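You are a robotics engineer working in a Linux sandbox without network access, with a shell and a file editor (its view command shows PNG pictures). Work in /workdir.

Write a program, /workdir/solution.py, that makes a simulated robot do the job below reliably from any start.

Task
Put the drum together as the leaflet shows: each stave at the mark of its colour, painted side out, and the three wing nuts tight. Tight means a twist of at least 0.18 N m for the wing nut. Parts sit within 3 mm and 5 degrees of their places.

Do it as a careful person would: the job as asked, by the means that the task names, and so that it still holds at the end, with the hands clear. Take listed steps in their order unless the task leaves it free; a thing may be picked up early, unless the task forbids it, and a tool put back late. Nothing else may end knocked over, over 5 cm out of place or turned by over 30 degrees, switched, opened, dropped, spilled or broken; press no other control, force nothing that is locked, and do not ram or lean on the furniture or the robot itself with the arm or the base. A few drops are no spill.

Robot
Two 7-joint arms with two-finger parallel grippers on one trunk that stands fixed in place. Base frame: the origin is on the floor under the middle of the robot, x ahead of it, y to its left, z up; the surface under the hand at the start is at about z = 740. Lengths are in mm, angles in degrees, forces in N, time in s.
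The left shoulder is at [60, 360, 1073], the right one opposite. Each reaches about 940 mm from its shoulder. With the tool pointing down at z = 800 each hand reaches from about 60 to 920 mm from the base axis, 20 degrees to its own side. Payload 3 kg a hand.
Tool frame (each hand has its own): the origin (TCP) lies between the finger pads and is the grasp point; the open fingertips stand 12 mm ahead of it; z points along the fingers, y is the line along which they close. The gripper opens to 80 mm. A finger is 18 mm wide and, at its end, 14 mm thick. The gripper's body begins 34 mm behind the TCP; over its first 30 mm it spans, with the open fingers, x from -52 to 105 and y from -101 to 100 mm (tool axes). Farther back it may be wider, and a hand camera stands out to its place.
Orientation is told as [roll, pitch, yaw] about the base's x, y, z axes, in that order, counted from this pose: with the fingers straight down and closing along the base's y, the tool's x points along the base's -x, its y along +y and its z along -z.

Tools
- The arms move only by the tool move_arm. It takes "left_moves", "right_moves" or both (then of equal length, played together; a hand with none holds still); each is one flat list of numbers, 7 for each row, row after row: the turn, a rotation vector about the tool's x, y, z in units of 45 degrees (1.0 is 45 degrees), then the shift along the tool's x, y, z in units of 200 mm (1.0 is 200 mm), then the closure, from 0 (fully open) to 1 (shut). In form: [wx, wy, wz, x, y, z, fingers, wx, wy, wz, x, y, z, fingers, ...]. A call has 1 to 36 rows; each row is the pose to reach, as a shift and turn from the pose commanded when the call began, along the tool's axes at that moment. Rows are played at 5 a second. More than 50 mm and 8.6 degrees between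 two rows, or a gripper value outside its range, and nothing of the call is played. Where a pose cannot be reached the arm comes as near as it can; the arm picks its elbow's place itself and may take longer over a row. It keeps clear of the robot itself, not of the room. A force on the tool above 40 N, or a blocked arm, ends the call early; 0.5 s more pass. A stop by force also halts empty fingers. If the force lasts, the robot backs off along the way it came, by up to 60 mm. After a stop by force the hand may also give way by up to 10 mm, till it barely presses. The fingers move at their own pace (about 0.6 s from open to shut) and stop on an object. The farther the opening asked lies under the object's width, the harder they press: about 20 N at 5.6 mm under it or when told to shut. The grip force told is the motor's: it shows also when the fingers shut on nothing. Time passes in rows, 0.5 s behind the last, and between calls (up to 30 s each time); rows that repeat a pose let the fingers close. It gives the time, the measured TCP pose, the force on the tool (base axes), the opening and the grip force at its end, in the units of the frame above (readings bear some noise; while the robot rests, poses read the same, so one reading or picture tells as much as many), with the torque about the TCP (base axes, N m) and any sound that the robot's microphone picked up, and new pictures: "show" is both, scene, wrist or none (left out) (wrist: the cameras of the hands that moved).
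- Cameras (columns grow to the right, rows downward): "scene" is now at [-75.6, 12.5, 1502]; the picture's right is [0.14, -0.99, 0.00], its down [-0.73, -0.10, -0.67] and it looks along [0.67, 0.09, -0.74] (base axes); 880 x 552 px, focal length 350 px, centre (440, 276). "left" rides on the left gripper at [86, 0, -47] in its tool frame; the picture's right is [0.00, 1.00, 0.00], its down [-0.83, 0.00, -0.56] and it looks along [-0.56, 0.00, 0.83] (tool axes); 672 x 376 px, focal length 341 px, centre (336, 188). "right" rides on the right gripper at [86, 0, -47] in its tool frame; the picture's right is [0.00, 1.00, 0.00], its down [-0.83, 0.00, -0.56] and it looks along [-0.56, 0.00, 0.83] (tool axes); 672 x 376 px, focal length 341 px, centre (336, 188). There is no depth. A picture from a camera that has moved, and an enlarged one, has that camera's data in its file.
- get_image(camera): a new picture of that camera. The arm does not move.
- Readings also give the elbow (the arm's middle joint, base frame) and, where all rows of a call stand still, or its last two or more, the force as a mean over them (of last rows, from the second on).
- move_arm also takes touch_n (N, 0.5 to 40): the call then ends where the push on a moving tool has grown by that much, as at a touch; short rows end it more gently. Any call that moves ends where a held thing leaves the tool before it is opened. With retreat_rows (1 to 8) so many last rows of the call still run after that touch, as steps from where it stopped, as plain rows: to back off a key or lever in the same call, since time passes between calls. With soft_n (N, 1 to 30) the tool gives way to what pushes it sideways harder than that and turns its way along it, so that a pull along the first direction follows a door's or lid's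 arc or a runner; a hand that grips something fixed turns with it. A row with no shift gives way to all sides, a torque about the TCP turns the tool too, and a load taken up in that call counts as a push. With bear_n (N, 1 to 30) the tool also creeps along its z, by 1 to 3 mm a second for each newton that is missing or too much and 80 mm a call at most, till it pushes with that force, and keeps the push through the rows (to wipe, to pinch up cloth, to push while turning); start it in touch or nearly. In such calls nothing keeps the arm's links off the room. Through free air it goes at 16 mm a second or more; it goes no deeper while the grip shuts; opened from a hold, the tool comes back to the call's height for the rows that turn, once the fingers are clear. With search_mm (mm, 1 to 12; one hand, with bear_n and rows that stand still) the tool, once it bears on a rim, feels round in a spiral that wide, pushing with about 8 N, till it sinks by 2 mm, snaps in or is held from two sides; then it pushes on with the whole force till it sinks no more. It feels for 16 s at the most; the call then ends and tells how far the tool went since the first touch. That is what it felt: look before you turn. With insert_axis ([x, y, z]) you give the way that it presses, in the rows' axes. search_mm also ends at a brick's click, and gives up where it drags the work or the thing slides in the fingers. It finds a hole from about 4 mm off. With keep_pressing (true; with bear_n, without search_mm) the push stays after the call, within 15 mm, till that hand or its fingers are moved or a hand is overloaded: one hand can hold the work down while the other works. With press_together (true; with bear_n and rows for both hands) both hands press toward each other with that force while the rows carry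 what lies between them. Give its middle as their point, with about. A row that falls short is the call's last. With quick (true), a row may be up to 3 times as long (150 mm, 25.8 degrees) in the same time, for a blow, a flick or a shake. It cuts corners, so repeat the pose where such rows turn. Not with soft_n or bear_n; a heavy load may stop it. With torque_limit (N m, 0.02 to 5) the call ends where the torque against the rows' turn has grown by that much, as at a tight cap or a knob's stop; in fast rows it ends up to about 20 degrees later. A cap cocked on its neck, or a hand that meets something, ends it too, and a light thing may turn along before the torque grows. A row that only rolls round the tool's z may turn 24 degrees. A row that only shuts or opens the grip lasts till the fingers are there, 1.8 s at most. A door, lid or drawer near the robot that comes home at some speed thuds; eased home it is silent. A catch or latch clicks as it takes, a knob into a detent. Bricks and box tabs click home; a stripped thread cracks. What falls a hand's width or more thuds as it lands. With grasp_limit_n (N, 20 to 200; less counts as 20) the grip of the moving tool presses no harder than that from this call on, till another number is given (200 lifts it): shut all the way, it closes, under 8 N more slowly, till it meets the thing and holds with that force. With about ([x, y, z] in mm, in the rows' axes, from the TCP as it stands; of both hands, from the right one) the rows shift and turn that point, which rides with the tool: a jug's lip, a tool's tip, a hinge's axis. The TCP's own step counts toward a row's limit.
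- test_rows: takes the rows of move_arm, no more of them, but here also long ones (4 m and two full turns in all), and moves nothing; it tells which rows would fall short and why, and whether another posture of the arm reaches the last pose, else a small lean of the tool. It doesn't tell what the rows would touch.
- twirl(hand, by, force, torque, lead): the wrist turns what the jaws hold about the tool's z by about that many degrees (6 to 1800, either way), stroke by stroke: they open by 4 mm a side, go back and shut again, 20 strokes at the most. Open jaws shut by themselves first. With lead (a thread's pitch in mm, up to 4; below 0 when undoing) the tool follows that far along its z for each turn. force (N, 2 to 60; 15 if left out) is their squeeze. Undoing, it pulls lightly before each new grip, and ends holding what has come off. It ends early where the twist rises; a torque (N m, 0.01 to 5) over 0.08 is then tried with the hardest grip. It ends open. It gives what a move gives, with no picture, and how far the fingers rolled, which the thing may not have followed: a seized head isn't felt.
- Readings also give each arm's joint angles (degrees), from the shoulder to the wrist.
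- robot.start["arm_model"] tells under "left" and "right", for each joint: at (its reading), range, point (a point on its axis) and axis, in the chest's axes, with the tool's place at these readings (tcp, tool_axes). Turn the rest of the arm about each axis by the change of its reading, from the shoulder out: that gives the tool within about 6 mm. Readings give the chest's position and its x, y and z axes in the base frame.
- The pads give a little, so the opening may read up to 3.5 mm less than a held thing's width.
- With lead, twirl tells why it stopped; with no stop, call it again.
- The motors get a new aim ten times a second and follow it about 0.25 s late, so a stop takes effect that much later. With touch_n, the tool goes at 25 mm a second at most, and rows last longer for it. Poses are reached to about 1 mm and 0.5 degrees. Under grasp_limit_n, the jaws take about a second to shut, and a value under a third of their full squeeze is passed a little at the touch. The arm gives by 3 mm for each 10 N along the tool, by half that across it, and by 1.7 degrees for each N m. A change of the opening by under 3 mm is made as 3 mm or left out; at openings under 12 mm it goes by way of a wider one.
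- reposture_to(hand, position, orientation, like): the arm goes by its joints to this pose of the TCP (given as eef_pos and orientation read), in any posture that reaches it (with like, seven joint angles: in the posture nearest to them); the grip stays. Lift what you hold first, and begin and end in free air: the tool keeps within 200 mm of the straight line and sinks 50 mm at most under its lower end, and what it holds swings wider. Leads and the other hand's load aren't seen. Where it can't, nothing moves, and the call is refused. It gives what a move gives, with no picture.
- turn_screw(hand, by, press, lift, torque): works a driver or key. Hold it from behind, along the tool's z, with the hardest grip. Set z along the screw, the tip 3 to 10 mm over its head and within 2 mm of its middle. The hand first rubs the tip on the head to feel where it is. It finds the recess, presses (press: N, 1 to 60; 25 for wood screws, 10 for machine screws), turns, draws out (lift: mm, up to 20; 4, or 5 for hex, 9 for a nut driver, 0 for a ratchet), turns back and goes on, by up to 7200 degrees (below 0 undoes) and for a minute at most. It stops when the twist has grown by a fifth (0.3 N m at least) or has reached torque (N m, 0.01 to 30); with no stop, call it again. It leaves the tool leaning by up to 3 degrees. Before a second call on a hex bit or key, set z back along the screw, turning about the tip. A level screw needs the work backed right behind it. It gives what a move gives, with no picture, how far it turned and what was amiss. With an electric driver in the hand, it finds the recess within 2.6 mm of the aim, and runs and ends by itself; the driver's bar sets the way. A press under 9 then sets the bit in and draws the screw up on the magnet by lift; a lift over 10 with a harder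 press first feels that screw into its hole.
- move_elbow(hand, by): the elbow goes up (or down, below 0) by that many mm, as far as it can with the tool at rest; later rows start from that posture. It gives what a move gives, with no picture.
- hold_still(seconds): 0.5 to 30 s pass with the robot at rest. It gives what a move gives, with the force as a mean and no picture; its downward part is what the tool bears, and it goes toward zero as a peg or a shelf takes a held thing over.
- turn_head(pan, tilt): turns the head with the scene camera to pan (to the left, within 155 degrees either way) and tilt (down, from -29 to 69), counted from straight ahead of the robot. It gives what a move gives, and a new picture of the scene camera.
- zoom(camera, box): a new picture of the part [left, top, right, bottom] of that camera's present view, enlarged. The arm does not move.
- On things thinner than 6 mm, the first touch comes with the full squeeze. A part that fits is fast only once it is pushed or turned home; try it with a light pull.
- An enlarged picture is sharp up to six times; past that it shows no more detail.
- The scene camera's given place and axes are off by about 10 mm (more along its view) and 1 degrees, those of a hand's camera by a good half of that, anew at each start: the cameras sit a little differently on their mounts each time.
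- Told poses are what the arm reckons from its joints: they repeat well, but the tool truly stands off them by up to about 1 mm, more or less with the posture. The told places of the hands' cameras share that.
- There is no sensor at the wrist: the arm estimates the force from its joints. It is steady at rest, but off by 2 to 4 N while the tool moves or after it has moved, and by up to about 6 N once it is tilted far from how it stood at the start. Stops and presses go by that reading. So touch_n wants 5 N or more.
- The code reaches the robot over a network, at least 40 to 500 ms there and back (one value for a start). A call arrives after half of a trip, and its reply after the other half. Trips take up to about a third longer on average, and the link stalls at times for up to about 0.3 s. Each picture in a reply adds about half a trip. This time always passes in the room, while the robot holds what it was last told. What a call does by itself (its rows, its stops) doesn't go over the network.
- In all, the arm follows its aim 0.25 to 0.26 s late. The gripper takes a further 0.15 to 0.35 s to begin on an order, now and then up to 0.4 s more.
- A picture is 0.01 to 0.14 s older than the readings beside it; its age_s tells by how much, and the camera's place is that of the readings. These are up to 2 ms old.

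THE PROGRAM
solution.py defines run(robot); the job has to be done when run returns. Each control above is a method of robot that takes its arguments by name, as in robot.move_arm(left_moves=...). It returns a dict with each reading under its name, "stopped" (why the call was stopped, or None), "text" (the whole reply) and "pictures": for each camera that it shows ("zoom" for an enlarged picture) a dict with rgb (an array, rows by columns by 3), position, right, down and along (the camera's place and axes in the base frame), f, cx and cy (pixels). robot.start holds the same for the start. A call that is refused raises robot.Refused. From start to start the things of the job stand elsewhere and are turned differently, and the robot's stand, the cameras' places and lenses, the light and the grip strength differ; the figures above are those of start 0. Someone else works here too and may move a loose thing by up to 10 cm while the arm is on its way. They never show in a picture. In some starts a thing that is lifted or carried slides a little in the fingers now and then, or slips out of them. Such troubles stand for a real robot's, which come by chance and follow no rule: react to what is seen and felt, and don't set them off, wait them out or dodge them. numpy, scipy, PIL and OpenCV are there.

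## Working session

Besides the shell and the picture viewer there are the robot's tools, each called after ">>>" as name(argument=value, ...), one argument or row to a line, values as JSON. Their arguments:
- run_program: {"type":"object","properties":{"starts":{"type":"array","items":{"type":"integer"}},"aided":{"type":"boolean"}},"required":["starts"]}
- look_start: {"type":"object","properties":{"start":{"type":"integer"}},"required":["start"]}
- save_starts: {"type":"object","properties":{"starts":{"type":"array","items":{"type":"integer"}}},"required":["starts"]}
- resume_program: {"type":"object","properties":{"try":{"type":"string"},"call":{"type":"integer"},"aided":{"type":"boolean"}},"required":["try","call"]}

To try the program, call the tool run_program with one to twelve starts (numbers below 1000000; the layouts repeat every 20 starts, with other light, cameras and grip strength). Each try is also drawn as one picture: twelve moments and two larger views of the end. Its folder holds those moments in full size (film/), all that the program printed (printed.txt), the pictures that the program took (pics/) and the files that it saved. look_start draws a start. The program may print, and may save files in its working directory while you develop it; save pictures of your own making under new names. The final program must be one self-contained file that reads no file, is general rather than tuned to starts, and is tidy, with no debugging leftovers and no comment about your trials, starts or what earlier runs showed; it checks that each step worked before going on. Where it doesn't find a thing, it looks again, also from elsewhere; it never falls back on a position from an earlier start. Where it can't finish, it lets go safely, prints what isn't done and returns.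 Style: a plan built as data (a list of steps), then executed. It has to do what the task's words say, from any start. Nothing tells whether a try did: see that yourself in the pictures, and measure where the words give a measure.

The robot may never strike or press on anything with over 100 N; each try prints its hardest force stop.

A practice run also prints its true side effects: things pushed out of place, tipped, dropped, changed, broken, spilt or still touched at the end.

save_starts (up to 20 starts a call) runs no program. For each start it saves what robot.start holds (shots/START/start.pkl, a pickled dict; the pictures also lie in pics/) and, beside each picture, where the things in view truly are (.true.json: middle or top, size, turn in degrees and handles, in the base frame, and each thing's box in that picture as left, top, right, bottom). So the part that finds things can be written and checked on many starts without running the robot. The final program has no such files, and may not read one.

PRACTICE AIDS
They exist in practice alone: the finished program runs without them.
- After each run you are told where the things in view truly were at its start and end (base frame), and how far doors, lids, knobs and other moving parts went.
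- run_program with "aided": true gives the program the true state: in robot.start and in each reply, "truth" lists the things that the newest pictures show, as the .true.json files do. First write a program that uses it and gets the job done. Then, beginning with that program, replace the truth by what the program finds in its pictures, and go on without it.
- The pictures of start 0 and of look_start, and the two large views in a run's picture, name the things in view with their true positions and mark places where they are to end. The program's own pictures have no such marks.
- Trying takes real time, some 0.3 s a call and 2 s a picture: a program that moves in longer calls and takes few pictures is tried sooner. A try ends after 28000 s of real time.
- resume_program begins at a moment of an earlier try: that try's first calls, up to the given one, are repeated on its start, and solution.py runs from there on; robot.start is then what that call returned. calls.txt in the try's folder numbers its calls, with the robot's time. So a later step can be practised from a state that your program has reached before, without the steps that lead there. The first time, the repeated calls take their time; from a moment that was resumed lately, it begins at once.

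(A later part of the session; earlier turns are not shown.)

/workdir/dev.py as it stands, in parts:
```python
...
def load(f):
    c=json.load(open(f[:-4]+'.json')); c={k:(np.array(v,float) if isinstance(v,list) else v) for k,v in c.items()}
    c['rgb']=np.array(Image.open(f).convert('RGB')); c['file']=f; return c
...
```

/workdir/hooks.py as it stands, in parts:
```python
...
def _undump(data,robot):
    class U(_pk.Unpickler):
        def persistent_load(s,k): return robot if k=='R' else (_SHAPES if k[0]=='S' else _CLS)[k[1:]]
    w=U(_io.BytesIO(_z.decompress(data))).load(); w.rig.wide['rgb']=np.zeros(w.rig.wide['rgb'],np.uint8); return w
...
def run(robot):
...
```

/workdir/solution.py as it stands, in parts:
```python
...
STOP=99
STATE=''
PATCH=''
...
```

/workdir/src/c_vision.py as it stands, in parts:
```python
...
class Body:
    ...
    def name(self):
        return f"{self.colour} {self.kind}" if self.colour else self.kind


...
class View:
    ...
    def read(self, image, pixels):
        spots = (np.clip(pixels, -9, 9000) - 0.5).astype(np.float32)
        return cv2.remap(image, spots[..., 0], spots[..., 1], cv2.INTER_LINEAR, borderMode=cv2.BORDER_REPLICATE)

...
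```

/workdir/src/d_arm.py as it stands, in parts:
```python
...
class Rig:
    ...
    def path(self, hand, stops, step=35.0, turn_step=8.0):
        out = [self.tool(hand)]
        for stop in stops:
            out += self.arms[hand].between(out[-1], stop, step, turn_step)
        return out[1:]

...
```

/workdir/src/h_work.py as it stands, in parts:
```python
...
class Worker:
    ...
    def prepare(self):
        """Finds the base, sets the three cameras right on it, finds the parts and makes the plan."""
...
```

```bash
cd /workdir; for s in 1 4; do echo == $s; cut -c1-400 runs/021_start$s/log.txt | grep -v '^  #' | head -30; done; cat dv.py; ls runs/021_start1 runs/021_start1/pics
```

```text
== 1
  calibrate right [ 6.87 -0.21  2.03 -0.36 -2.41  2.4 ] base [583.09  55.96 740.23   0.    -0.04  -4.12] [np.float64(0.66), np.float64(0.66), np.float64(0.61)] [np.float64(0.24), np.float64(-0.08), np.float64(0.16)] (1.7s)
  calibrate left [-7.8  -2.69  8.62  0.17  0.5  -1.52] base [583.25  52.44 740.56  -0.02   0.01   1.15] [np.float64(0.57), np.float64(0.62), np.float64(0.39)] [np.float64(0.32), np.float64(0.36), np.float64(0.47)] (2.4s)
  find_missing [('ring', [482.0, -174.0, 740.0, -0.0, -0.0, 0.0]), ('hoop', [462.0, 318.0, 741.0, -0.0, -0.0, 2.0]), ('head', [679.0, -150.0, 741.0, -0.0, 0.0, -1.0]), ('buffer', [410.0, -313.0, 740.0, -0.0, -0.0, 24.0]), ('buffer', [491.0, -296.0, 740.0, -1.0, -0.0, 57.0]), ('buffer', [533.0, -337.0, 740.0, -0.0, -0.0, 56.0]), ('nut', [728.0, -284.0, 749.0, -19.0, 88.0, 18.0]), ('nut', [681.0, -3
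  take_stock [ 24.61   1.46 -24.95  -0.35  -0.47  -1.49] ['blue', 'red', 'white', 'blue', 'red', 'white', 'blue', 'red', 'white'] [('base', [583.0, 52.0, 741.0]), ('rack', [671.0, 304.0, 740.0]), ('ring', [482.0, -174.0, 740.0]), ('hoop', [462.0, 318.0, 741.0]), ('head', [679.0, -150.0, 741.0]), ('buffer', [410.0, -313.0, 740.0]), ('buffer', [491.0, -296.0, 740.0]), ('buffer', [533.0, -337.0, 740.
== step 0 red stave call 26 t 33.5
  choose red stave [626.34 382.73 880.24] (np.float64(2.36), 'left', 'grasp', array([ 0.,  0., -4.,  0., 12.,  0.])) (0.2s)
  spot red stave False 0.03 at [626.34 382.73 880.24] moved [0. 0. 0.] [-0.  0. -0.] (0.1s)
  find_missing [('red stave', None)] (0.0s)
  track_base [583.25  52.48 740.56  -0.02   0.01   1.16] sup [np.float64(0.75)] scene off [ 0.  0.  0. -0.  0. -0.] (0.8s)
  find_missing [('red stave', None)] (0.0s)
  choose red stave [717.61 303.88 880.09] (np.float64(2.51), 'left', 'grasp', array([ 0.,  0., -4.,  0., 12.,  0.])) (1.3s)
  spot red stave False 0.14 at [717.61 303.88 880.09] moved [0. 0. 0.] [-0.  0. -0.] (0.1s)
  find_missing [('red stave', None), ('red stave', None)] (0.0s)
  track_base [583.15  52.48 740.56  -0.02   0.01   1.16] sup [np.float64(0.75)] scene off [ 0.  0.  0. -0.  0. -0.] (0.8s)
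  find_missing [('red stave', None), ('red stave', None)] (0.0s)
  choose red stave [670.89 226.31 880.2 ] (np.float64(2.67), 'left', 'grasp', array([ 0.,  0., -4.,  0., 12.,  0.])) (1.3s)
  spot red stave False 0.21 at [670.89 226.31 880.2 ] moved [0. 0. 0.] [-0.  0. -0.] (0.1s)
  find_missing [('red stave', None), ('red stave', None), ('red stave', None)] (0.0s)
  track_base [583.15  52.57 740.55  -0.02   0.01   1.17] sup [np.float64(0.75)] scene off [0. 0. 0. 0. 0. 0.] (0.9s)
  find_missing [('red stave', None), ('red stave', None), ('red stave', None)] (0.0s)
!! TROUBLE the red stave is not to be found
Traceback (most recent call last):
  File "solution.py", line 1590, in run
    else: _run(rec)
          ~~~~^^^^^
  File "solution.py", line 1513, in run
    worker.carry_out()
    ~~~~~~~~~~~~~~~~^^
  File "solution.py", line 1505, in carry_out
    self.do(step)
== 4
  calibrate right [ 6.28 -0.64  1.79  0.19 -1.27  2.37] base [576.56  95.49 739.82  -0.     0.01  91.43] [np.float64(0.57), np.float64(0.65), np.float64(0.53)] [np.float64(-0.01), np.float64(0.24), np.float64(0.33)] (1.6s)
  calibrate left [-14.72  -4.95   3.98  -0.14   2.5   -3.87] base [576.94  95.9  738.45   0.     0.01  99.7 ] [np.float64(0.62), np.float64(0.61), np.float64(0.61)] [np.float64(0.23), np.float64(0.06), np.float64(0.13)] (2.6s)
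  find_missing [('ring', [535.0, -135.0, 738.0, -0.0, -0.0, 1.0]), ('hoop', [485.0, 345.0, 739.0, -0.0, 0.0, -20.0]), ('head', [727.0, -97.0, 738.0, -0.0, 0.0, -0.0]), ('buffer', [630.0, -260.0, 738.0, 1.0, 1.0, 25.0]), ('buffer', [516.0, -265.0, 738.0, 0.0, -0.0, 9.0]), ('buffer', [562.0, -277.0, 738.0, -0.0, -0.0, -14.0]), ('nut', [721.0, -225.0, 747.0, 75.0, 65.0, -75.0]), ('nut', [665.0, -229.
  take_stock [66.21  9.05 -7.27 -0.17 -3.22 -4.57] ['blue', 'red', 'white', 'blue', 'red', 'white', 'blue', 'red', 'white'] [('base', [577.0, 96.0, 738.0]), ('rack', [684.0, 362.0, 739.0]), ('ring', [535.0, -135.0, 738.0]), ('hoop', [485.0, 345.0, 739.0]), ('head', [727.0, -97.0, 738.0]), ('buffer', [630.0, -260.0, 738.0]), ('buffer', [516.0, -265.0, 738.0]), ('buffer', [562.0, -277.0, 738.0]), ('
== step 0 red stave call 23 t 34.6
  choose red stave [626.54 431.4  879.01] (np.float64(1.82), 'left', 'grasp', array([  0.  ,   0.  ,  -4.  , -18.82,   0.  , 179.01])) (0.2s)
  spot red stave False 0.08 at [626.54 431.4  879.01] moved [0. 0. 0.] [-0.  0. -0.] (0.1s)
  find_missing [('red stave', None)] (0.0s)
  track_base [576.95  95.95 738.44   0.     0.01  99.67] sup [np.float64(0.7)] scene off [ 0.  0. -0. -0.  0. -0.] (0.5s)
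  find_missing [('red stave', None)] (0.0s)
  choose red stave [729.98 369.37 878.7 ] (np.float64(1.83), 'left', 'grasp', array([  0.  ,   0.  ,  -4.  , -18.82,   0.  , 179.01])) (0.9s)
  spot red stave False 0.01 at [729.98 369.37 878.7 ] moved [0. 0. 0.] [-0.  0. -0.] (0.1s)
  find_missing [('red stave', None), ('red stave', None)] (0.0s)
  track_base [576.9   95.89 738.44   0.     0.01  99.68] sup [np.float64(0.71)] scene off [ 0.  0. -0. -0.  0.  0.] (0.7s)
  find_missing [('red stave', None), ('red stave', None)] (0.0s)
  choose red stave [697.25 284.94 878.83] (np.float64(1.84), 'left', 'grasp', array([  0.  ,   0.  ,  -4.  , -18.82,   0.  , 179.01])) (1.0s)
  spot red stave False -0.01 at [697.25 284.94 878.83] moved [0. 0. 0.] [-0.  0. -0.] (0.1s)
  find_missing [('red stave', None), ('red stave', None), ('red stave', None)] (0.0s)
  track_base [576.94  95.88 738.44   0.01   0.01  99.69] sup [np.float64(0.7)] scene off [ 0. -0. -0. -0.  0. -0.] (0.5s)
  find_missing [('red stave', None), ('red stave', None), ('red stave', None)] (0.0s)
!! TROUBLE the red stave is not to be found
Traceback (most recent call last):
  File "solution.py", line 1590, in run
    else: _run(rec)
          ~~~~^^^^^
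  File "solution.py", line 1513, in run
    worker.carry_out()
    ~~~~~~~~~~~~~~~~^^
  File "solution.py", line 1505, in carry_out
    self.do(step)
import json, glob, time, pickle, sys, os
from PIL import Image
for _f in sorted(glob.glob('/workdir/src/*.py')): exec(compile(open(_f).read(),_f,'exec'))
import dev
from dev import load, save, mosaic_of
np.set_printoptions(precision=2,suppress=True,linewidth=170)
def overlay(v,bodies,others=(),s=2,crop=True,col=(0,255,0),pad=25,maxw=1000,fingers=False):
    pts=[]
    for b in list(bodies)+(v.fingers if fingers else []):
        e=v.showing(b,list(others)+list(bodies)); pts.append(v.project(apply(v.carrier(b)@b.pose,e[:,0])))
    pts=np.concatenate(pts); lo=np.zeros(2,int); hi=v.size
    if crop and len(pts): lo=np.maximum(pts.min(0)-pad,0).astype(int); hi=np.minimum(pts.max(0)+pad,v.size).astype(int)
    s=maxw/max(hi[0]-lo[0],(hi[1]-lo[1])*1.2)
    im=cv2.resize(v.rgb[lo[1]:hi[1],lo[0]:hi[0]],None,fx=s,fy=s,interpolation=cv2.INTER_CUBIC)
    im=(255*(im/255.)**.75).astype(np.uint8)
    for u in pts: cv2.circle(im,tuple(np.round(((u-lo)*s-.5)*16).astype(int).tolist()),18,col,-1,cv2.LINE_AA,4)
    return im
def mount(e):
    m=Mount(); m.pose=pose(e[:3],turn(e[3:6])); return m
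def six(T): return np.r_[at(T),turn_of(T)]
NOM=pose([86,0,-47.2],np.column_stack([[0,1,0],[-.8274,0,-.5616],[-.5616,0,.8274]]))
def hview(f,m,w=None):
    c=load(f); v=View(c,m); h='left' if 'left' in f else 'right'
    return View(c,m,{h:v.told@inv(NOM)},{h:w} if w is not None else None)
def tune(make,P,data,refit=None,reaches=(2,1.5,1,.7,.7,.7)):
    """data: list of (view, body, others); make(**P)->shape"""
    keys=list(P)
    for reach in reaches:
        sh=make(**P)
        for v,b,o in data: b.shape=sh
        if refit: refit()
        D=[]
        for k in keys:
            s2=make(**{**P,k:P[k]+1e-4}); D.append((s2.edges[:,0]-sh.edges[:,0])/1e-4)
        D=np.stack(D,1); idx={tuple(e[:2].ravel().round(6)):i for i,e in enumerate(sh.edges)}
        A=[];B=[];W=[]
        for v,b,o in data:
            e=v.showing(b,o)
            if not len(e): continue
            ii=[idx[tuple(x[:2].ravel().round(6))] for x in e]
            px,ac,off,w,wd=edge_candidates(v,b,e,reach)
            F=v.carrier(b)@b.pose
            J=np.stack([((v.project(apply(F,e[:,0]+1e-3*D[ii,k]))-px)*ac).sum(1)/1e-3 for k in range(len(keys))],1)
            sh_=w*np.exp(-.5*(off/(wd[:,None]*.45))**2); sh_/=sh_.sum(1,keepdims=True)+.15
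            A.append(J); W.append(sh_.sum(1)); B.append((sh_*off).sum(1))
        A=np.concatenate(A);W=np.concatenate(W);B=np.concatenate(B)
        N=A.T@(A*W[:,None])+np.eye(len(keys))*.5
        d=np.linalg.solve(N,A.T@B)
        for k,x in zip(keys,d): P[k]+=x
    print({k:round(float(x),2) for k,x in P.items()}); print('last',d.round(2))
    return P
RUNS=sorted(glob.glob('/workdir/runs/015_start*')+glob.glob('/workdir/runs/016_start*'),key=lambda r:int(r.split('start')[1]))
def truths(s):
    T={}
    for f in glob.glob(f'/workdir/shots/{s%20}/pics/*.true.json'):
        for t in json.load(open(f))['things']: T[(t['name'],tuple(t['centre']))]=t
    return list(T.values())
runs/021_start1:
calls.pkl
calls.txt
film
film.png
log.txt
pics
printed.txt
solution.py
state_00_0026.bin

runs/021_start1/pics:
000_left.json
000_left.png
000_right.json
000_right.png
000_scene.json
000_scene.png
004_scene.json
004_scene.png
005_zoom.json
005_zoom.png
006_zoom.json
006_zoom.png
007_zoom.json
007_zoom.png
008_zoom.json
008_zoom.png
009_zoom.json
009_zoom.png
010_zoom.json
010_zoom.png
011_zoom.json
011_zoom.png
012_zoom.json
012_zoom.png
013_zoom.json
013_zoom.png
016_right.json
016_right.png
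018_right.json
018_right.png
020_right.json
020_right.png
024_left.json
024_left.png
027_left.json
027_left.png
029_left.json
029_left.png
030_scene.json
030_scene.png
033_left.json
033_left.png
035_zoom.json
035_zoom.png
036_zoom.json
036_zoom.png
037_zoom.json
037_zoom.png
038_zoom.json
038_zoom.png
040_zoom.json
040_zoom.png
041_zoom.json
041_zoom.png
042_zoom.json
042_zoom.png
043_zoom.json
043_zoom.png
044_zoom.json
044_zoom.png
047_left.json
047_left.png
049_zoom.json
049_zoom.png
050_zoom.json
050_zoom.png
051_zoom.json
051_zoom.png
052_zoom.json
052_zoom.png
054_zoom.json
054_zoom.png
055_zoom.json
055_zoom.png
056_zoom.json
056_zoom.png
057_zoom.json
057_zoom.png
058_zoom.json
058_zoom.png
061_left.json
061_left.png
063_zoom.json
063_zoom.png
064_zoom.json
064_zoom.png
065_zoom.json
065_zoom.png
066_zoom.json
066_zoom.png
068_zoom.json
068_zoom.png
069_zoom.json
069_zoom.png
070_zoom.json
070_zoom.png
071_zoom.json
071_zoom.png
072_zoom.json
072_zoom.png
```

```bash
cd /workdir; cut -c1-260 runs/021_start0/log.txt | head -120
```

```text
  # 1 l 10  t 2.6 [379.9, 600.0, 1099.8] [-0.1, 0.0, 0.1] F [1.0, 1.1, 0.3] M [-0.1, -0.17, 0.09] w 79.9 0.0 
  # 2 r 14  t 6.1 [378.4, -600.5, 1099.8] [0.0, 0.1, -0.1] F [-1.4, -0.4, -0.6] M [0.04, -0.02, -0.2] w 79.9 0.0 
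  # 8 r 20  t 13.3 [536.9, 29.1, 1004.6] [0.1, -0.2, -18.5] F [-1.7, -0.2, 0.7] M [0.12, -0.08, 0.01] w 79.9 0.1 
  # 10 r 8  t 15.9 [546.6, -62.6, 1005.1] [0.1, 0.0, 31.3] F [-0.7, -1.0, 1.3] M [0.15, 0.08, -0.19] w 30.5 0.1 
  # 12 r 8  t 18.4 [622.5, -112.8, 1005.1] [0.2, 0.1, 81.7] F [0.7, 0.5, 2.7] M [0.06, 0.03, -0.15] w 55.6 0.1 
  calibrate right [ 1.95 -0.64  8.04 -0.44  0.94 -0.18] base [629.3    5.21 739.52   0.01   0.01   0.37] [np.float64(0.63), np.float64(0.63), np.float64(0.61)] [np.float64(0.76), np.float64(0.53), np.float64(0.87)] (1.7s)
  # 14 r 19  t 25.0 [379.0, -599.0, 1099.4] [0.2, -0.1, -0.1] F [-0.7, 1.7, -0.9] M [-0.33, -0.03, -0.15] w 55.6 0.0 ['left_mean force: [0.69, 0.62, 0.62]', 'right_mean force: [-1.37, 1.13, -0.54]']
  # 15 l 17  t 29.1 [613.2, 111.9, 1004.4] [0.1, 0.1, -82.0] F [0.3, 1.0, 0.7] M [0.06, -0.01, 0.07] w 79.9 0.1 
  # 17 l 8  t 31.7 [537.8, 61.7, 1004.8] [0.0, 0.2, -31.9] F [0.4, 0.4, 0.4] M [-0.14, -0.01, 0.02] w 29.7 0.1 
  # 19 l 8  t 34.3 [527.0, -27.8, 1003.8] [-0.1, 0.1, 18.1] F [0.8, 0.1, -0.2] M [-0.04, 0.09, 0.09] w 54.8 0.1 
  calibrate left [-1.02  2.79 -6.18 -0.41  1.06 -0.79] base [630.17   7.17 740.17   0.    -0.     1.04] [np.float64(0.45), np.float64(0.56), np.float64(0.48)] [np.float64(0.83), np.float64(0.69), np.float64(0.58)] (2.1s)
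  find_missing [('ring', [542.0, -212.0, 740.0, -0.0, -0.0, -0.0]), ('hoop', [529.0, 260.0, 741.0, -0.0, 0.0, 31.0]), ('head', [758.0, -225.0, 740.0, 0.0, 0.0, 0.0]), ('buffer', [425.0, -180.0, 740.0, -1.0, -0.0, 9.0]), ('buffer', [476.0, -98.0, 740.0, 0.0, 0.
  take_stock [  3.73   8.21 -11.84   0.34  -0.97  -1.33] ['blue', 'red', 'white', 'blue', 'red', 'white', 'blue', 'red', 'white'] [('base', [630.0, 7.0, 740.0]), ('rack', [753.0, 259.0, 740.0]), ('ring', [542.0, -212.0, 740.0]), ('hoop', [529.0, 260.0, 741.0])
== step 0 red stave call 21 t 34.3
  choose red stave [704.27 335.37 879.99] (np.float64(2.58), 'left', 'grasp', array([ 0.,  0., -4.,  0., 12.,  0.])) (0.2s)
  # 22 l 16  t 52.0 [705.1, 343.0, 913.4] [-0.1, 12.2, 92.1] F [0.0, 0.6, -0.1] M [-0.13, -0.08, 0.12] w 25.9 0.0 
  spot red stave True 0.72 at [709.11 333.59 879.9 ] moved [ 4.84 -1.78 -0.09] [-0.12  0.25  0.14] (0.1s)
  # 24 l 2  t 53.5 [708.4, 338.7, 901.6] [-0.1, 12.2, 92.6] F [0.8, 1.3, 0.4] M [-0.03, -0.06, 0.18] w 25.9 0.1 
  # 25 l 7 {'touch_n': 7.0} t 55.6 [708.8, 333.8, 875.6] [0.0, 11.6, 92.6] F [0.7, 0.4, 0.9] M [0.02, -0.09, 0.1] w 25.9 0.1 
  # 26 l 2  t 57.1 [708.8, 334.0, 875.6] [0.0, 11.6, 92.6] F [0.8, 0.5, 1.1] M [0.02, -0.1, 0.07] w 10.5 20.1 ['left_mean force: [0.78, 0.49, 1.02]', 'right_mean force: [-2.06, 0.36, -0.5]']
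  # 27 l 5  t 58.8 [708.8, 334.3, 899.4] [0.0, 11.6, 92.6] F [0.0, 1.0, -0.3] M [-0.15, -0.1, 0.01] w 10.5 20.2 
  # 28 l 23  t 64.1 [665.2, 68.0, 1037.3] [-0.7, 11.6, -28.8] F [0.0, 1.7, 0.2] M [-0.2, -0.1, 0.24] w 10.5 20.2 ['left_mean force: [-0.05, 1.26, 0.3]', 'right_mean force: [0.6, 0.03, 1.7]']
  track_base [631.35   5.91 739.28   0.1    0.07   0.76] sup [np.float64(0.7), np.float64(0.6)] scene off [ 0.87 -1.35 -0.55  0.06  0.04 -0.23] (0.2s)
  track_held 0.63 [np.float64(0.65), np.float64(0.54)] moved [ 2.26  0.1  -0.3   0.36  0.22 -0.91] (0.2s)
  # 31 l 2  t 66.3 [667.4, 64.7, 1024.2] [-0.4, 11.3, -30.2] F [0.0, 1.0, -0.1] M [-0.27, -0.12, 0.02] w 10.5 20.1 
  # 32 l 25 {'touch_n': 7.0} t 72.0 [668.2, 65.6, 901.5] [0.1, 11.6, -30.6] F [-0.5, 1.3, -0.8] M [-0.08, -0.11, 0.16] w 10.5 19.7 
  track_base [631.28   5.25 739.02   0.14   0.07   0.9 ] sup [np.float64(0.59), np.float64(0.74)] scene off [ 0.44 -1.82 -0.47 -0.12  0.03 -0.2 ] (0.2s)
  track_held 0.62 [np.float64(0.64), np.float64(0.52)] moved [ 0.4  -0.2  -0.56  0.34 -0.   -0.02] (0.3s)
  # 35 l 4  t 74.6 [665.2, 59.1, 895.5] [0.4, 11.2, -30.0] F [0.2, 0.9, 0.4] M [-0.23, -0.05, 0.06] w 10.5 20.5 
  # 36 l 3  t 75.9 [664.8, 58.9, 894.9] [0.2, 11.4, -29.8] F [0.1, 2.3, -0.3] M [-0.35, -0.08, 0.1] w 10.5 20.1 
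  # 37 l 7 {'touch_n': 7.0} t 78.0 [665.1, 58.9, 893.6] [0.2, 11.4, -29.8] F [1.0, 2.1, 0.3] M [-0.4, -0.04, 0.16] w 10.5 20.2 ["stopped in row 7 (left hand): the force on the tool changed by as much as was asked; the commanded pose now lies on the row's line,
  # 38 l 3  t 79.3 [664.8, 58.8, 899.6] [0.2, 11.4, -29.8] F [0.0, 2.1, 0.5] M [-0.41, -0.12, 0.04] w 10.5 20.5 
  # 39 l 2 {'touch_n': 7.0} t 80.3 [667.5, 64.6, 900.4] [0.2, 11.4, -30.2] F [-0.6, 0.8, -0.5] M [-0.19, -0.2, 0.1] w 10.5 20.1 
  track_base [631.31   5.47 739.06   0.18   0.06   0.88] sup [np.float64(0.62), np.float64(0.75)] scene off [ 0.51 -1.69 -0.43 -0.02  0.01 -0.2 ] (0.2s)
  track_held 0.6 [np.float64(0.67), np.float64(0.46)] moved [-0.43  0.08  0.17 -0.14 -0.28  0.28] (0.3s)
  # 42 l 3  t 82.7 [665.0, 59.6, 895.7] [-0.1, 11.7, -29.8] F [-0.2, 2.4, -0.8] M [-0.3, -0.12, 0.29] w 10.5 20.0 
  # 43 l 7 {'touch_n': 7.0} t 84.8 [664.7, 59.5, 889.2] [-0.1, 11.8, -29.8] F [0.3, 1.3, 0.5] M [-0.03, -0.04, 0.28] w 10.5 19.7 
  # 44 l 7 {'touch_n': 9} t 87.1 [665.5, 59.1, 881.8] [0.0, 11.7, -29.8] F [0.8, 1.7, 1.0] M [-0.14, -0.12, 0.2] w 10.5 20.1 ["stopped in row 7 (left hand): the force on the tool changed by as much as was asked; the commanded pose now lies on the row's line, a
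  # 45 l 2  t 88.6 [664.5, 59.0, 881.6] [0.0, 11.7, -29.8] F [1.0, 1.0, -0.1] M [-0.11, -0.02, 0.16] w 20.5 0.1 ['left_mean force: [1.13, 1.23, 0.3]', 'right_mean force: [-0.33, -0.27, 0.9]']
  # 46 l 5  t 90.3 [671.4, 55.8, 918.4] [0.0, 11.7, -29.8] F [0.2, 0.7, -0.6] M [-0.12, -0.03, 0.22] w 20.5 0.1 
  spot red stave True 0.69 at [662.07  60.86 885.52] moved [-0.3   0.36 -0.07] [ 0.34 -0.07  0.66] (0.1s)
== step 1 red stave call 47 t 90.3
  choose red stave [756.77 181.43 879.92] (np.float64(1.83), 'left', 'grasp', array([  0.  ,   0.  ,  -4.  , -18.82,   0.  , 179.01])) (0.1s)
  # 48 l 11  t 93.8 [756.7, 173.0, 913.7] [-0.2, 12.1, -87.5] F [0.7, 1.7, 0.4] M [-0.13, 0.03, 0.16] w 26.5 0.1 
  spot red stave True 0.71 at [758.42 177.44 879.57] moved [ 1.65 -3.99 -0.35] [ 0.35 -0.23 -0.17] (0.1s)
  # 50 l 2  t 95.2 [758.8, 172.4, 901.2] [-0.2, 12.1, -87.9] F [0.1, 1.6, 1.2] M [-0.21, -0.07, 0.06] w 26.5 0.1 
  # 51 l 7 {'touch_n': 7.0} t 97.3 [758.2, 177.5, 875.5] [0.4, 11.7, -87.8] F [1.0, 2.5, -0.7] M [-0.2, -0.01, 0.16] w 26.5 0.1 
  # 52 l 2  t 98.8 [758.1, 177.5, 875.5] [0.4, 11.7, -87.8] F [0.9, 2.4, -0.5] M [-0.22, -0.02, 0.17] w 10.5 20.0 ['left_mean force: [0.89, 2.45, -0.61]', 'right_mean force: [-1.15, 0.99, 1.32]']
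  # 53 l 5  t 100.5 [758.6, 177.3, 899.1] [0.4, 11.6, -87.8] F [0.8, 1.9, 0.8] M [-0.3, -0.2, 0.05] w 10.5 20.0 
  # 54 l 16  t 104.5 [562.8, 3.0, 1035.2] [0.0, 11.6, -89.2] F [-0.3, 1.4, 0.5] M [-0.21, 0.01, 0.22] w 10.5 20.2 ['left_mean force: [-0.13, 1.24, 0.48]', 'right_mean force: [-1.61, 0.99, 1.6]']
  track_base [630.07   6.51 739.44   0.07  -0.05   0.89] sup [np.float64(0.71), np.float64(0.63)] scene off [-0.42 -0.67 -0.51  0.04 -0.03 -0.09] (0.2s)
  track_held 0.61 [np.float64(0.71), np.float64(0.45)] moved [ 0.38 -0.68 -0.69 -0.4  -0.27 -0.9 ] (0.3s)
  # 57 l 2  t 106.7 [561.1, 5.3, 1025.3] [0.0, 11.6, -89.7] F [0.4, 1.4, 0.3] M [-0.25, 0.03, 0.38] w 10.5 20.0 
  # 58 l 25 {'touch_n': 7.0} t 112.4 [560.7, 5.0, 901.0] [0.0, 11.7, -90.1] F [1.2, 1.4, 0.4] M [-0.26, -0.02, 0.14] w 10.5 20.2 
  track_base [629.5    6.43 739.69   0.08  -0.07   0.91] sup [np.float64(0.6), np.float64(0.73)] scene off [-1.19 -0.75  0.02  0.06 -0.02 -0.05] (0.2s)
  track_held 0.65 [np.float64(0.73), np.float64(0.49)] moved [ 0.24 -0.12 -0.3  -0.06 -0.22  0.09] (0.3s)
  # 61 l 3  t 114.8 [566.9, 5.2, 896.6] [-0.4, 11.9, -90.2] F [0.0, 1.5, 0.0] M [-0.02, -0.05, -0.01] w 10.5 19.5 
  # 62 l 7 {'touch_n': 7.0} t 116.9 [566.7, 5.1, 889.4] [-0.5, 11.9, -90.2] F [-0.1, 1.4, 1.5] M [-0.05, -0.09, 0.11] w 10.5 19.8 
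  # 63 l 7 {'touch_n': 9} t 119.0 [567.0, 4.8, 881.5] [-0.4, 12.0, -90.2] F [-0.8, 3.3, 9.5] M [-0.08, 0.03, 0.15] w 10.5 19.9 
  # 64 l 2  t 120.9 [566.9, 4.8, 881.5] [-0.4, 11.9, -90.2] F [0.6, 1.5, 1.0] M [-0.1, -0.06, 0.13] w 20.5 0.0 ['left_mean force: [0.57, 1.52, 1.15]', 'right_mean force: [-1.89, 1.64, 1.67]']
  # 65 l 5  t 122.6 [566.9, -3.0, 914.3] [-0.4, 11.9, -90.3] F [-0.3, 2.4, 0.5] M [-0.21, -0.06, 0.02] w 20.5 0.0 
  spot red stave True 0.65 at [564.84   5.41 885.85] moved [-0.99  0.18 -0.16] [ 0.04 -0.   -0.4 ] (0.1s)
== step 2 red stave call 66 t 122.6
  choose red stave [799.46 261.29 879.79] (np.float64(2.78), 'left', 'grasp', array([  0.  ,   0.  ,  -4.  , -18.82,   0.  , 179.01])) (0.1s)
  # 67 l 13  t 126.7 [799.2, 254.8, 913.2] [-0.4, 12.2, -87.4] F [1.3, 0.7, 0.3] M [-0.22, 0.16, 0.11] w 26.5 0.0 
  spot red stave True 0.72 at [802.52 256.66 879.57] moved [ 3.06 -4.63 -0.22] [ 0.33 -0.23 -0.13] (0.1s)
  # 69 l 2  t 128.1 [802.5, 251.1, 900.8] [0.2, 12.3, -87.8] F [0.4, 1.9, 1.0] M [-0.11, 0.07, -0.05] w 26.5 0.0 
  # 70 l 7 {'touch_n': 7.0} t 130.2 [802.5, 256.9, 875.9] [-0.2, 11.7, -87.9] F [-0.2, 1.0, -0.1] M [-0.15, -0.19, 0.18] w 26.5 0.0 
  # 71 l 2  t 131.7 [802.5, 256.7, 876.1] [-0.2, 11.7, -87.9] F [-0.1, 1.0, -0.1] M [-0.14, -0.19, 0.18] w 10.5 20.0 ['left_mean force: [-0.2, 1.02, -0.16]', 'right_mean force: [-0.52, 0.57, -0.44]']
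  # 72 l 5  t 133.4 [802.4, 256.6, 899.9] [-0.2, 11.7, -87.9] F [-0.2, 1.2, 1.4] M [-0.15, -0.31, -0.17] w 10.5 20.1 
  # 73 l 27  t 139.6 [666.3, -53.9, 1036.2] [-0.2, 11.1, 30.6] F [0.4, 0.7, 0.1] M [-0.06, 0.09, 0.32] w 10.5 19.5 
  track_base [629.03   6.3  739.41   0.11  -0.01   0.85] sup [np.float64(0.68), np.float64(0.59)] scene off [-1.45 -0.89 -0.5   0.08 -0.02 -0.16] (0.3s)
  track_held 0.62 [np.float64(0.6), np.float64(0.56)] moved [-1.55  0.01  0.33  0.02 -0.39 -0.97] (0.2s)
  # 76 l 2  t 141.8 [662.8, -54.3, 1026.9] [-0.5, 11.8, 30.0] F [0.1, 1.4, 0.3] M [-0.16, -0.04, 0.11] w 10.5 20.6 
  # 77 l 25 {'touch_n': 7.0} t 147.5 [663.6, -54.4, 903.6] [-0.4, 11.8, 29.5] F [0.0, 1.6, -0.7] M [-0.24, -0.08, 0.18] w 10.5 20.1 
  track_base [629.12   5.93 739.74   0.09   0.07   0.88] sup [np.float64(0.64), np.float64(0.74)] scene off [-1.35 -1.25 -0.14  0.05  0.01 -0.08] (0.2s)
  track_held 0.54 [np.float64(0.69), np.float64(0.34)] moved [ 0.31  0.06 -0.26 -0.02  0.09  0.08] (0.3s)
  # 80 l 3  t 149.9 [661.1, -49.5, 898.1] [-0.4, 11.8, 30.1] F [0.1, 1.0, 0.7] M [-0.18, -0.24, 0.1] w 10.5 19.7 
  # 81 l 7 {'touch_n': 7.0} t 152.0 [660.7, -49.8, 890.6] [-0.4, 11.7, 30.0] F [1.0, 0.6, 0.0] M [-0.08, -0.08, 0.12] w 10.5 19.4 
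  # 82 l 6 {'touch_n': 9} t 153.9 [661.5, -50.0, 881.9] [-0.4, 11.9, 30.1] F [-0.6, 2.2, 5.4] M [-0.12, -0.13, 0.21] w 10.5 20.2 
  # 83 l 2  t 155.8 [661.5, -50.0, 881.9] [-0.4, 11.8, 30.0] F [-0.1, 1.9, 0.5] M [-0.18, -0.22, 0.19] w 20.5 0.1 ['left_mean force: [-0.08, 1.89, 0.52]', 'right_mean force: [-0.31, 1.35, 0.87]']
  # 84 l 5  t 157.5 [667.0, -45.3, 916.4] [-0.4, 11.8, 30.1] F [-1.1, 1.7, -0.1] M [-0.25, -0.17, 0.02] w 20.5 0.0 
  spot red stave True 0.63 at [662.24 -50.12 885.72] moved [ 0.35 -1.33 -0.29] [ 0.06  0.05 -0.18] (0.1s)
== step 3 white stave call 85 t 157.5
  choose white stave [710.81 179.51 880.03] (np.float64(1.33), 'left', 'grasp', array([  0.,   0.,  -4.,   0.,  -0., 180.])) (0.2s)
  # 86 l 18  t 162.6 [711.8, 179.3, 914.8] [0.1, 0.0, -87.7] F [1.1, 1.1, -0.6] M [0.0, 0.1, 0.13] w 26.5 0.0 
  spot white stave True 0.71 at [712.58 176.98 880.22] moved [ 1.77 -2.53  0.19] [-0.29 -0.01 -0.37] (0.1s)
  # 88 l 2  t 164.1 [712.0, 176.5, 902.4] [0.0, 0.1, -88.2] F [0.7, 1.9, 0.5] M [-0.13, -0.09, 0.14] w 26.5 0.1 
  # 89 l 7 {'touch_n': 7.0} t 166.1 [713.0, 177.0, 875.2] [0.0, 0.1, -87.7] F [0.2, 0.4, 1.4] M [-0.02, -0.25, 0.15] w 26.5 0.1 
  # 90 l 2  t 167.6 [713.1, 177.0, 875.3] [0.0, 0.1, -87.7] F [0.2, 0.3, 1.4] M [-0.01, -0.24, 0.14] w 10.5 19.9 ['left_mean force: [0.25, 0.4, 1.43]', 'right_mean force: [-1.32, 1.74, -0.44]']
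  # 91 l 5  t 169.3 [712.8, 177.0, 899.4] [0.0, 0.1, -87.7] F [0.0, 0.6, 0.4] M [-0.15, -0.25, -0.01] w 10.5 20.5 
  # 92 l 18  t 173.6 [616.3, 74.1, 1036.1] [0.0, 0.3, -168.7] F [0.3, 1.1, -0.6] M [0.03, -0.1, 0.44] w 10.5 20.2 ['left_mean force: [0.34, 0.94, -0.29]', 'right_mean force: [-1.41, 1.11, -0.28]']
  track_base [629.42   6.53 739.68  -0.     0.07   0.82] sup [np.float64(0.67), np.float64(0.6)] scene off [-0.98 -0.6  -0.23 -0.01  0.01 -0.18] (0.2s)
  track_held 0.74 [np.float64(0.79), np.float64(0.62)] moved [-0.26 -1.22  0.16 -0.23  1.16 -1.33] (0.3s)
  # 95 l 2  t 175.8 [616.8, 74.0, 1025.1] [0.0, -0.7, -170.5] F [0.4, 0.3, 0.6] M [0.16, 0.0, 0.3] w 10.5 19.5 
  # 96 l 25 {'touch_n': 7.0} t 181.5 [617.1, 73.7, 902.3] [-0.1, -1.1, -170.1] F [0.4, 0.9, -0.9] M [-0.01, -0.15, 0.4] w 10.5 19.9 
  track_base [629.8    6.63 739.68  -0.02   0.07   0.92] sup [np.float64(0.62), np.float64(0.73)] scene off [-0.63 -0.5  -0.23  0.02  0.01 -0.01] (0.2s)
  track_held 0.72 [np.float64(0.77), np.float64(0.62)] moved [-0.45  0.03  0.12 -0.02 -0.17  0.28] (0.2s)
  # 99 l 3  t 183.9 [618.7, 67.7, 896.4] [-0.1, -0.6, -170.1] F [0.2, 0.8, -0.2] M [0.09, -0.27, 0.35] w 10.5 19.8 
  # 100 l 4  t 185.4 [618.6, 68.0, 896.4] [-0.1, -0.6, -169.6] F [0.7, 1.5, -0.5] M [-0.25, -0.04, 0.13] w 10.5 19.9 
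  # 101 l 7 {'touch_n': 7.0} t 187.4 [619.5, 67.6, 893.0] [-0.1, -0.7, -169.6] F [0.5, 2.1, 5.7] M [-0.23, 0.09, 0.23] w 10.5 19.5 
  # 102 l 3  t 188.7 [618.9, 68.4, 898.0] [-0.1, -0.6, -169.6] F [0.7, 2.2, 0.0] M [-0.29, -0.01, 0.06] w 10.5 20.4 
  # 103 l 2 {'touch_n': 7.0} t 189.8 [617.9, 73.4, 902.7] [-0.1, -0.6, -169.6] F [0.8, 2.6, -0.3] M [-0.3, 0.02, -0.02] w 10.5 20.1 
  track_base [629.94   6.57 739.47  -0.03   0.07   0.96] sup [np.float64(0.6), np.float64(0.73)] scene off [-0.68 -0.48 -0.24  0.02 -0.    0.03] (0.2s)
  track_held 0.72 [np.float64(0.78), np.float64(0.62)] moved [ 0.4  -0.1   0.29  0.18 -0.56  0.65] (0.3s)
  # 106 l 3  t 192.2 [618.8, 68.0, 896.1] [-0.1, -0.1, -169.6] F [-0.6, 1.2, 1.0] M [-0.19, -0.22, -0.03] w 10.5 19.7 
  # 107 l 4  t 193.7 [618.4, 67.6, 896.5] [0.4, -0.1, -169.1] F [0.3, 0.9, -0.4] M [-0.18, -0.08, 0.13] w 10.5 19.7 
  # 108 l 4  t 195.2 [618.5, 67.5, 896.4] [-0.1, -0.1, -169.1] F [0.6, 1.2, -0.3] M [-0.08, -0.13, 0.18] w 10.5 20.2 
  # 109 l 7 {'touch_n': 7.0} t 197.3 [618.7, 68.2, 889.0] [-0.1, 0.1, -169.1] F [1.2, 2.0, -0.6] M [0.08, -0.21, 0.31] w 10.5 20.5 
  # 110 l 6 {'touch_n': 9} t 199.2 [618.7, 68.0, 881.4] [-0.1, 0.0, -169.1] F [0.2, 2.2, 5.9] M [0.09, -0.13, 0.34] w 10.5 19.8 
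  # 111 l 2  t 201.1 [618.8, 68.1, 881.4] [-0.1, -0.1, -169.1] F [-0.2, 1.3, 0.4] M [0.02, -0.19, 0.35] w 20.5 0.2 ['left_mean force: [-0.12, 1.28, 0.52]', 'right_mean force: [-0.98, 1.13, 0.4]']
  # 112 l 5  t 202.8 [618.4, 67.7, 915.4] [-0.1, -0.1, -169.1] F [0.3, 0.7, 0.2] M [-0.04, -0.14, -0.17] w 20.5 0.1 
  spot white stave True 0.76 at [617.88  69.35 886.18] moved [-0.15  0.35  0.33] [0.1  0.27 0.59] (0.1s)
== step 4 white stave call 113 t 202.8
  choose white stave [753.5  259.37 879.9 ] (np.float64(1.38), 'left', 'grasp', array([  0.,   0.,  -4.,   0.,  -0., 180.])) (0.1s)
  # 114 l 14  t 206.9 [753.6, 259.8, 913.5] [-0.4, -0.1, -87.8] F [0.3, 1.2, 1.2] M [-0.12, -0.04, 0.07] w 26.5 0.1 
  spot white stave True 0.72 at [756.48 255.65 880.12] moved [ 2.98 -3.71  0.21] [-0.16 -0.03 -0.29] (0.1s)
  # 116 l 2  t 208.4 [756.8, 255.5, 902.2] [0.1, 0.0, -87.9] F [0.0, 2.0, 0.0] M [-0.35, -0.16, 0.23] w 26.5 0.1 
  # 117 l 7 {'touch_n': 7.0} t 210.5 [756.7, 255.3, 876.3] [0.1, 0.0, -87.9] F [1.3, 1.1, 0.7] M [-0.19, 0.05, 0.36] w 26.5 0.1 
  # 118 l 2  t 212.0 [756.7, 255.4, 876.4] [0.1, 0.0, -87.9] F [1.3, 1.1, 0.8] M [-0.18, 0.08, 0.35] w 10.5 20.3 ['left_mean force: [1.31, 1.07, 0.75]', 'right_mean force: [-1.05, 0.73, 0.29]']
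```

```bash
cd /workdir; cat > rp.py <<'EOF'
"""offline replay: from rp import *; R=Replay(run); w=R.worker(step) ..."""
OFFLINE=True; STOP=99; STATE=''; PATCH=''
exec(open('/workdir/dv.py').read())
exec(open('/workdir/hooks.py').read())
import zlib
class End(Exception): pass
class Replay:
    class Refused(Exception): pass
    def __init__(s,run):
        s.run=run if run.startswith('/') else '/workdir/runs/'+run; s.calls=[]
        with open(s.run+'/calls.pkl','rb') as f:
            s._start=pickle.load(f)
            while True:
                try: s.calls.append(pickle.load(f))
                except Exception: break
        s.files=sorted(glob.glob(s.run+'/pics/*.png')); s.crc={}; s.n=0; s.i=0
        c=s.run+'/crc.pkl'
        if os.path.exists(c): s.crc=pickle.load(open(c,'rb'))
        else:
            for f in s.files: s.crc[zlib.crc32(np.ascontiguousarray(np.array(Image.open(f).convert('RGB'))).tobytes())]=f
            pickle.dump(s.crc,open(c,'wb'))
        s.start=s.fill(s._start)
    def fill(s,o):
        if isinstance(o,dict): return {k:((np.array(Image.open(s.crc[v[1]]).convert('RGB')) if v[1] in s.crc else np.zeros((552,880,3),np.uint8)) if k=='rgb' else s.fill(v)) for k,v in o.items()}
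        return o
    def __getattr__(s,name):
        if name.startswith('_'): raise AttributeError(name)
        def call(**k):
            if s.n>=len(s.calls): raise End('no more calls')
            nm,kk,r=s.calls[s.n]
            if nm!=name: raise End(f'call {s.n+1} differs: {nm} vs {name}')
            s.n+=1
            if isinstance(r,str): raise s.Refused(r)
            return s.fill(r)
        return call
    def states(s): return sorted(os.path.basename(f) for f in glob.glob(s.run+'/state_*.bin'))
    def worker(s,name):
        f=sorted(glob.glob(s.run+f'/state_{name}*.bin'))[0]; w=_undump(open(f,'rb').read(),s); s.n=int(f[-8:-4]); return w
    def reading(s,n):
        while n>0 and (isinstance(s.calls[n-1][2],str) or 'left_eef_pos' not in s.calls[n-1][2]): n-=1
        return s.calls[n-1][2] if n else s.start
    def view(s,w,n):
        """the picture of call n, with the worker's mounts"""
        nm,k,r=s.calls[n-1]; w.rig.reading=s.reading(n); r=s.fill(r); cam=list(r['pictures'])[0]
        return w.rig.view(r['pictures'][cam],'scene' if cam=='zoom' else cam)
    def mosaic(s,w,n):
        """the overview whose first tile is call n"""
        tiles=[]; m=n
        while m<=len(s.calls) and s.calls[m-1][0]=='zoom' and abs(np.diff(s.calls[m-1][1]['box'][::2])[0]-220)<1e-6: tiles.append(s.calls[m-1]); m+=1
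        ys=sorted({t[1]['box'][1] for t in tiles}); rows=[[s.fill(t[2])['pictures']['zoom'] for t in tiles if t[1]['box'][1]==y] for y in ys]
        w.rig.reading=s.reading(n)
        return w.rig.view(dict(rows[0][0],rgb=np.vstack([np.hstack([t['rgb'] for t in r]) for r in rows])),'scene')
    def list(s,a=0,b=9999):
        print(' '.join(f"{i+1}:{c[1].get('camera','')[:1].upper() if c[0]=='get_image' else 'Z'}" for i,c in enumerate(s.calls) if c[0] in('zoom','get_image') and a<=i+1<=b))
EOF
cat > t4.py <<'EOF'
from rp import *
R=Replay('021_start1'); print(len(R.calls),R.states(),len(R.crc)); R.list()
w=Worker(R)
try: w.prepare()
except End as e: print(e)
EOF
python t4.py 2>&1 | cut -c1-250; cat runs/021_start1/calls.txt | head -40 | cut -c1-150; cat dev.py | head -40
```

```text
62 ['state_00_0026.bin'] 50
3:S 4:Z 5:Z 6:Z 7:Z 8:Z 9:Z 10:Z 11:Z 12:Z 14:R 16:R 18:R 21:L 23:L 25:L 26:S 28:L 30:Z 31:Z 32:Z 33:Z 34:Z 35:Z 36:Z 37:Z 38:Z 40:L 42:Z 43:Z 44:Z 45:Z 46:Z 47:Z 48:Z 49:Z 50:Z 52:L 54:Z 55:Z 56:Z 57:Z 58:Z 59:Z 60:Z 61:Z 62:Z
  calibrate right [ 6.87 -0.21  2.03 -0.36 -2.41  2.4 ] base [583.09  55.96 740.23   0.    -0.04  -4.12] [np.float64(0.66), np.float64(0.66), np.float64(0.61)] [np.float64(0.24), np.float64(-0.08), np.float64(0.16)] (3.5s)
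  calibrate left [-7.8  -2.69  8.62  0.17  0.5  -1.52] base [583.25  52.44 740.56  -0.02   0.01   1.15] [np.float64(0.57), np.float64(0.62), np.float64(0.39)] [np.float64(0.32), np.float64(0.36), np.float64(0.47)] (4.5s)
  find_missing [('ring', [482.0, -174.0, 740.0, -0.0, -0.0, 0.0]), ('hoop', [462.0, 318.0, 741.0, -0.0, -0.0, 2.0]), ('head', [679.0, -150.0, 741.0, -0.0, 0.0, -1.0]), ('buffer', [410.0, -313.0, 740.0, -0.0, -0.0, 24.0]), ('buffer', [491.0, -296.0, 7
  take_stock [ 24.61   1.46 -24.95  -0.35  -0.47  -1.49] ['blue', 'red', 'white', 'blue', 'red', 'white', 'blue', 'red', 'white'] [('base', [583.0, 52.0, 741.0]), ('rack', [671.0, 304.0, 740.0]), ('ring', [482.0, -174.0, 740.0]), ('hoop', [462.0, 318
1 2.7 s move_arm
2 6.3 s move_arm
3 6.4 s get_image
4 6.6 s zoom
5 6.7 s zoom
6 6.8 s zoom
7 6.9 s zoom
8 7.0 s zoom
9 7.2 s zoom
10 7.3 s zoom
11 7.4 s zoom
12 7.5 s zoom
13 14.1 s move_arm
14 14.2 s get_image
15 16.4 s move_arm
16 16.4 s get_image
17 18.7 s move_arm
18 18.7 s get_image
19 25.3 s move_arm
20 28.9 s move_arm
21 28.9 s get_image
22 31.2 s move_arm
23 31.2 s get_image
24 33.5 s move_arm
25 33.5 s get_image
26 38.0 s get_image
27 51.3 s move_arm
28 51.4 s get_image
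29 55.9 s move_arm
30 56.0 s zoom
31 56.1 s zoom
32 56.2 s zoom
33 56.3 s zoom
34 56.5 s zoom
35 56.6 s zoom
36 56.7 s zoom
37 56.8 s zoom
38 56.9 s zoom
39 62.5 s move_arm
40 62.5 s get_image
import numpy as np, cv2, json, glob, pickle
from PIL import Image
from scipy.spatial.transform import Rotation as Rot
from scipy.optimize import least_squares
from scipy import ndimage as ndi
def load(f):
    c=json.load(open(f[:-4]+'.json')); c={k:(np.array(v,float) if isinstance(v,list) else v) for k,v in c.items()}
    c['rgb']=np.array(Image.open(f).convert('RGB')); c['file']=f; return c
def axes(c):
    A=np.stack([c['right'],c['down'],c['along']],1); u,_,v=np.linalg.svd(A); return u@v
def fix(c,e):
    A=axes(c); d=dict(c); d['position']=c['position']+A@e[:3]; A=A@Rot.from_rotvec(e[3:6],degrees=True).as_matrix()
    d['right'],d['down'],d['along']=A.T; return d
def proj(c,P):
    d=np.array(P,float)-c['position']; z=d@c['along']
    return np.stack([c['cx']+c['f']*(d@c['right'])/z,c['cy']+c['f']*(d@c['down'])/z],-1)
def ray(c,uv):
    uv=np.array(uv,float); return c['along']+(uv[...,:1]-c['cx'])/c['f']*c['right']+(uv[...,1:]-c['cy'])/c['f']*c['down']
def onz(c,uv,z):
    d=ray(c,uv); return c['position']+d*((z-c['position'][2])/d[...,2:])
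def samp(c,uv):
    uv=(uv-0.5).astype(np.float32); return cv2.remap(c['rgb'],uv[...,0],uv[...,1],cv2.INTER_LINEAR)
def rect(c,O,ex,ey,w,h,s,grid=None):
    a,b=np.meshgrid((np.arange(int(2*w*s))+.5)/s-w,h-(np.arange(int(2*h*s))+.5)/s)
    P=np.array(O,float)+a[...,None]*np.array(ex,float)+b[...,None]*np.array(ey,float)
    im=samp(c,proj(c,P))
    if grid:
        ov=im.copy()
        for g in np.arange(-(w//grid)*grid,w,grid):
            x=int((g+w)*s); cv2.line(ov,(x,0),(x,im.shape[0]),(0,255,255),1); cv2.putText(im,f'{g:g}',(x+2,12),0,.4,(255,255,255))
        for g in np.arange(-(h//grid)*grid,h,grid):
            y=int((h-g)*s); cv2.line(ov,(0,y),(im.shape[1],y),(0,255,255),1); cv2.putText(im,f'{g:g}',(2,y-2),0,.4,(255,255,255))
        im=cv2.addWeighted(im,.75,ov,.25,0)
    return im
def save(f,ims,cols=2,maxw=2000):
    w=max(i.shape[1] for i in ims);h=max(i.shape[0] for i in ims); rows=-(-len(ims)//cols)
    W=np.zeros((h*rows,w*cols,3),np.uint8)
    for k,i in enumerate(ims): W[k//cols*h:k//cols*h+i.shape[0],k%cols*w:k%cols*w+i.shape[1]]=i
    if W.shape[1]>maxw: W=cv2.resize(W,(maxw,int(W.shape[0]*maxw/W.shape[1])),interpolation=cv2.INTER_AREA)
    Image.fromarray(W).save(f)
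```

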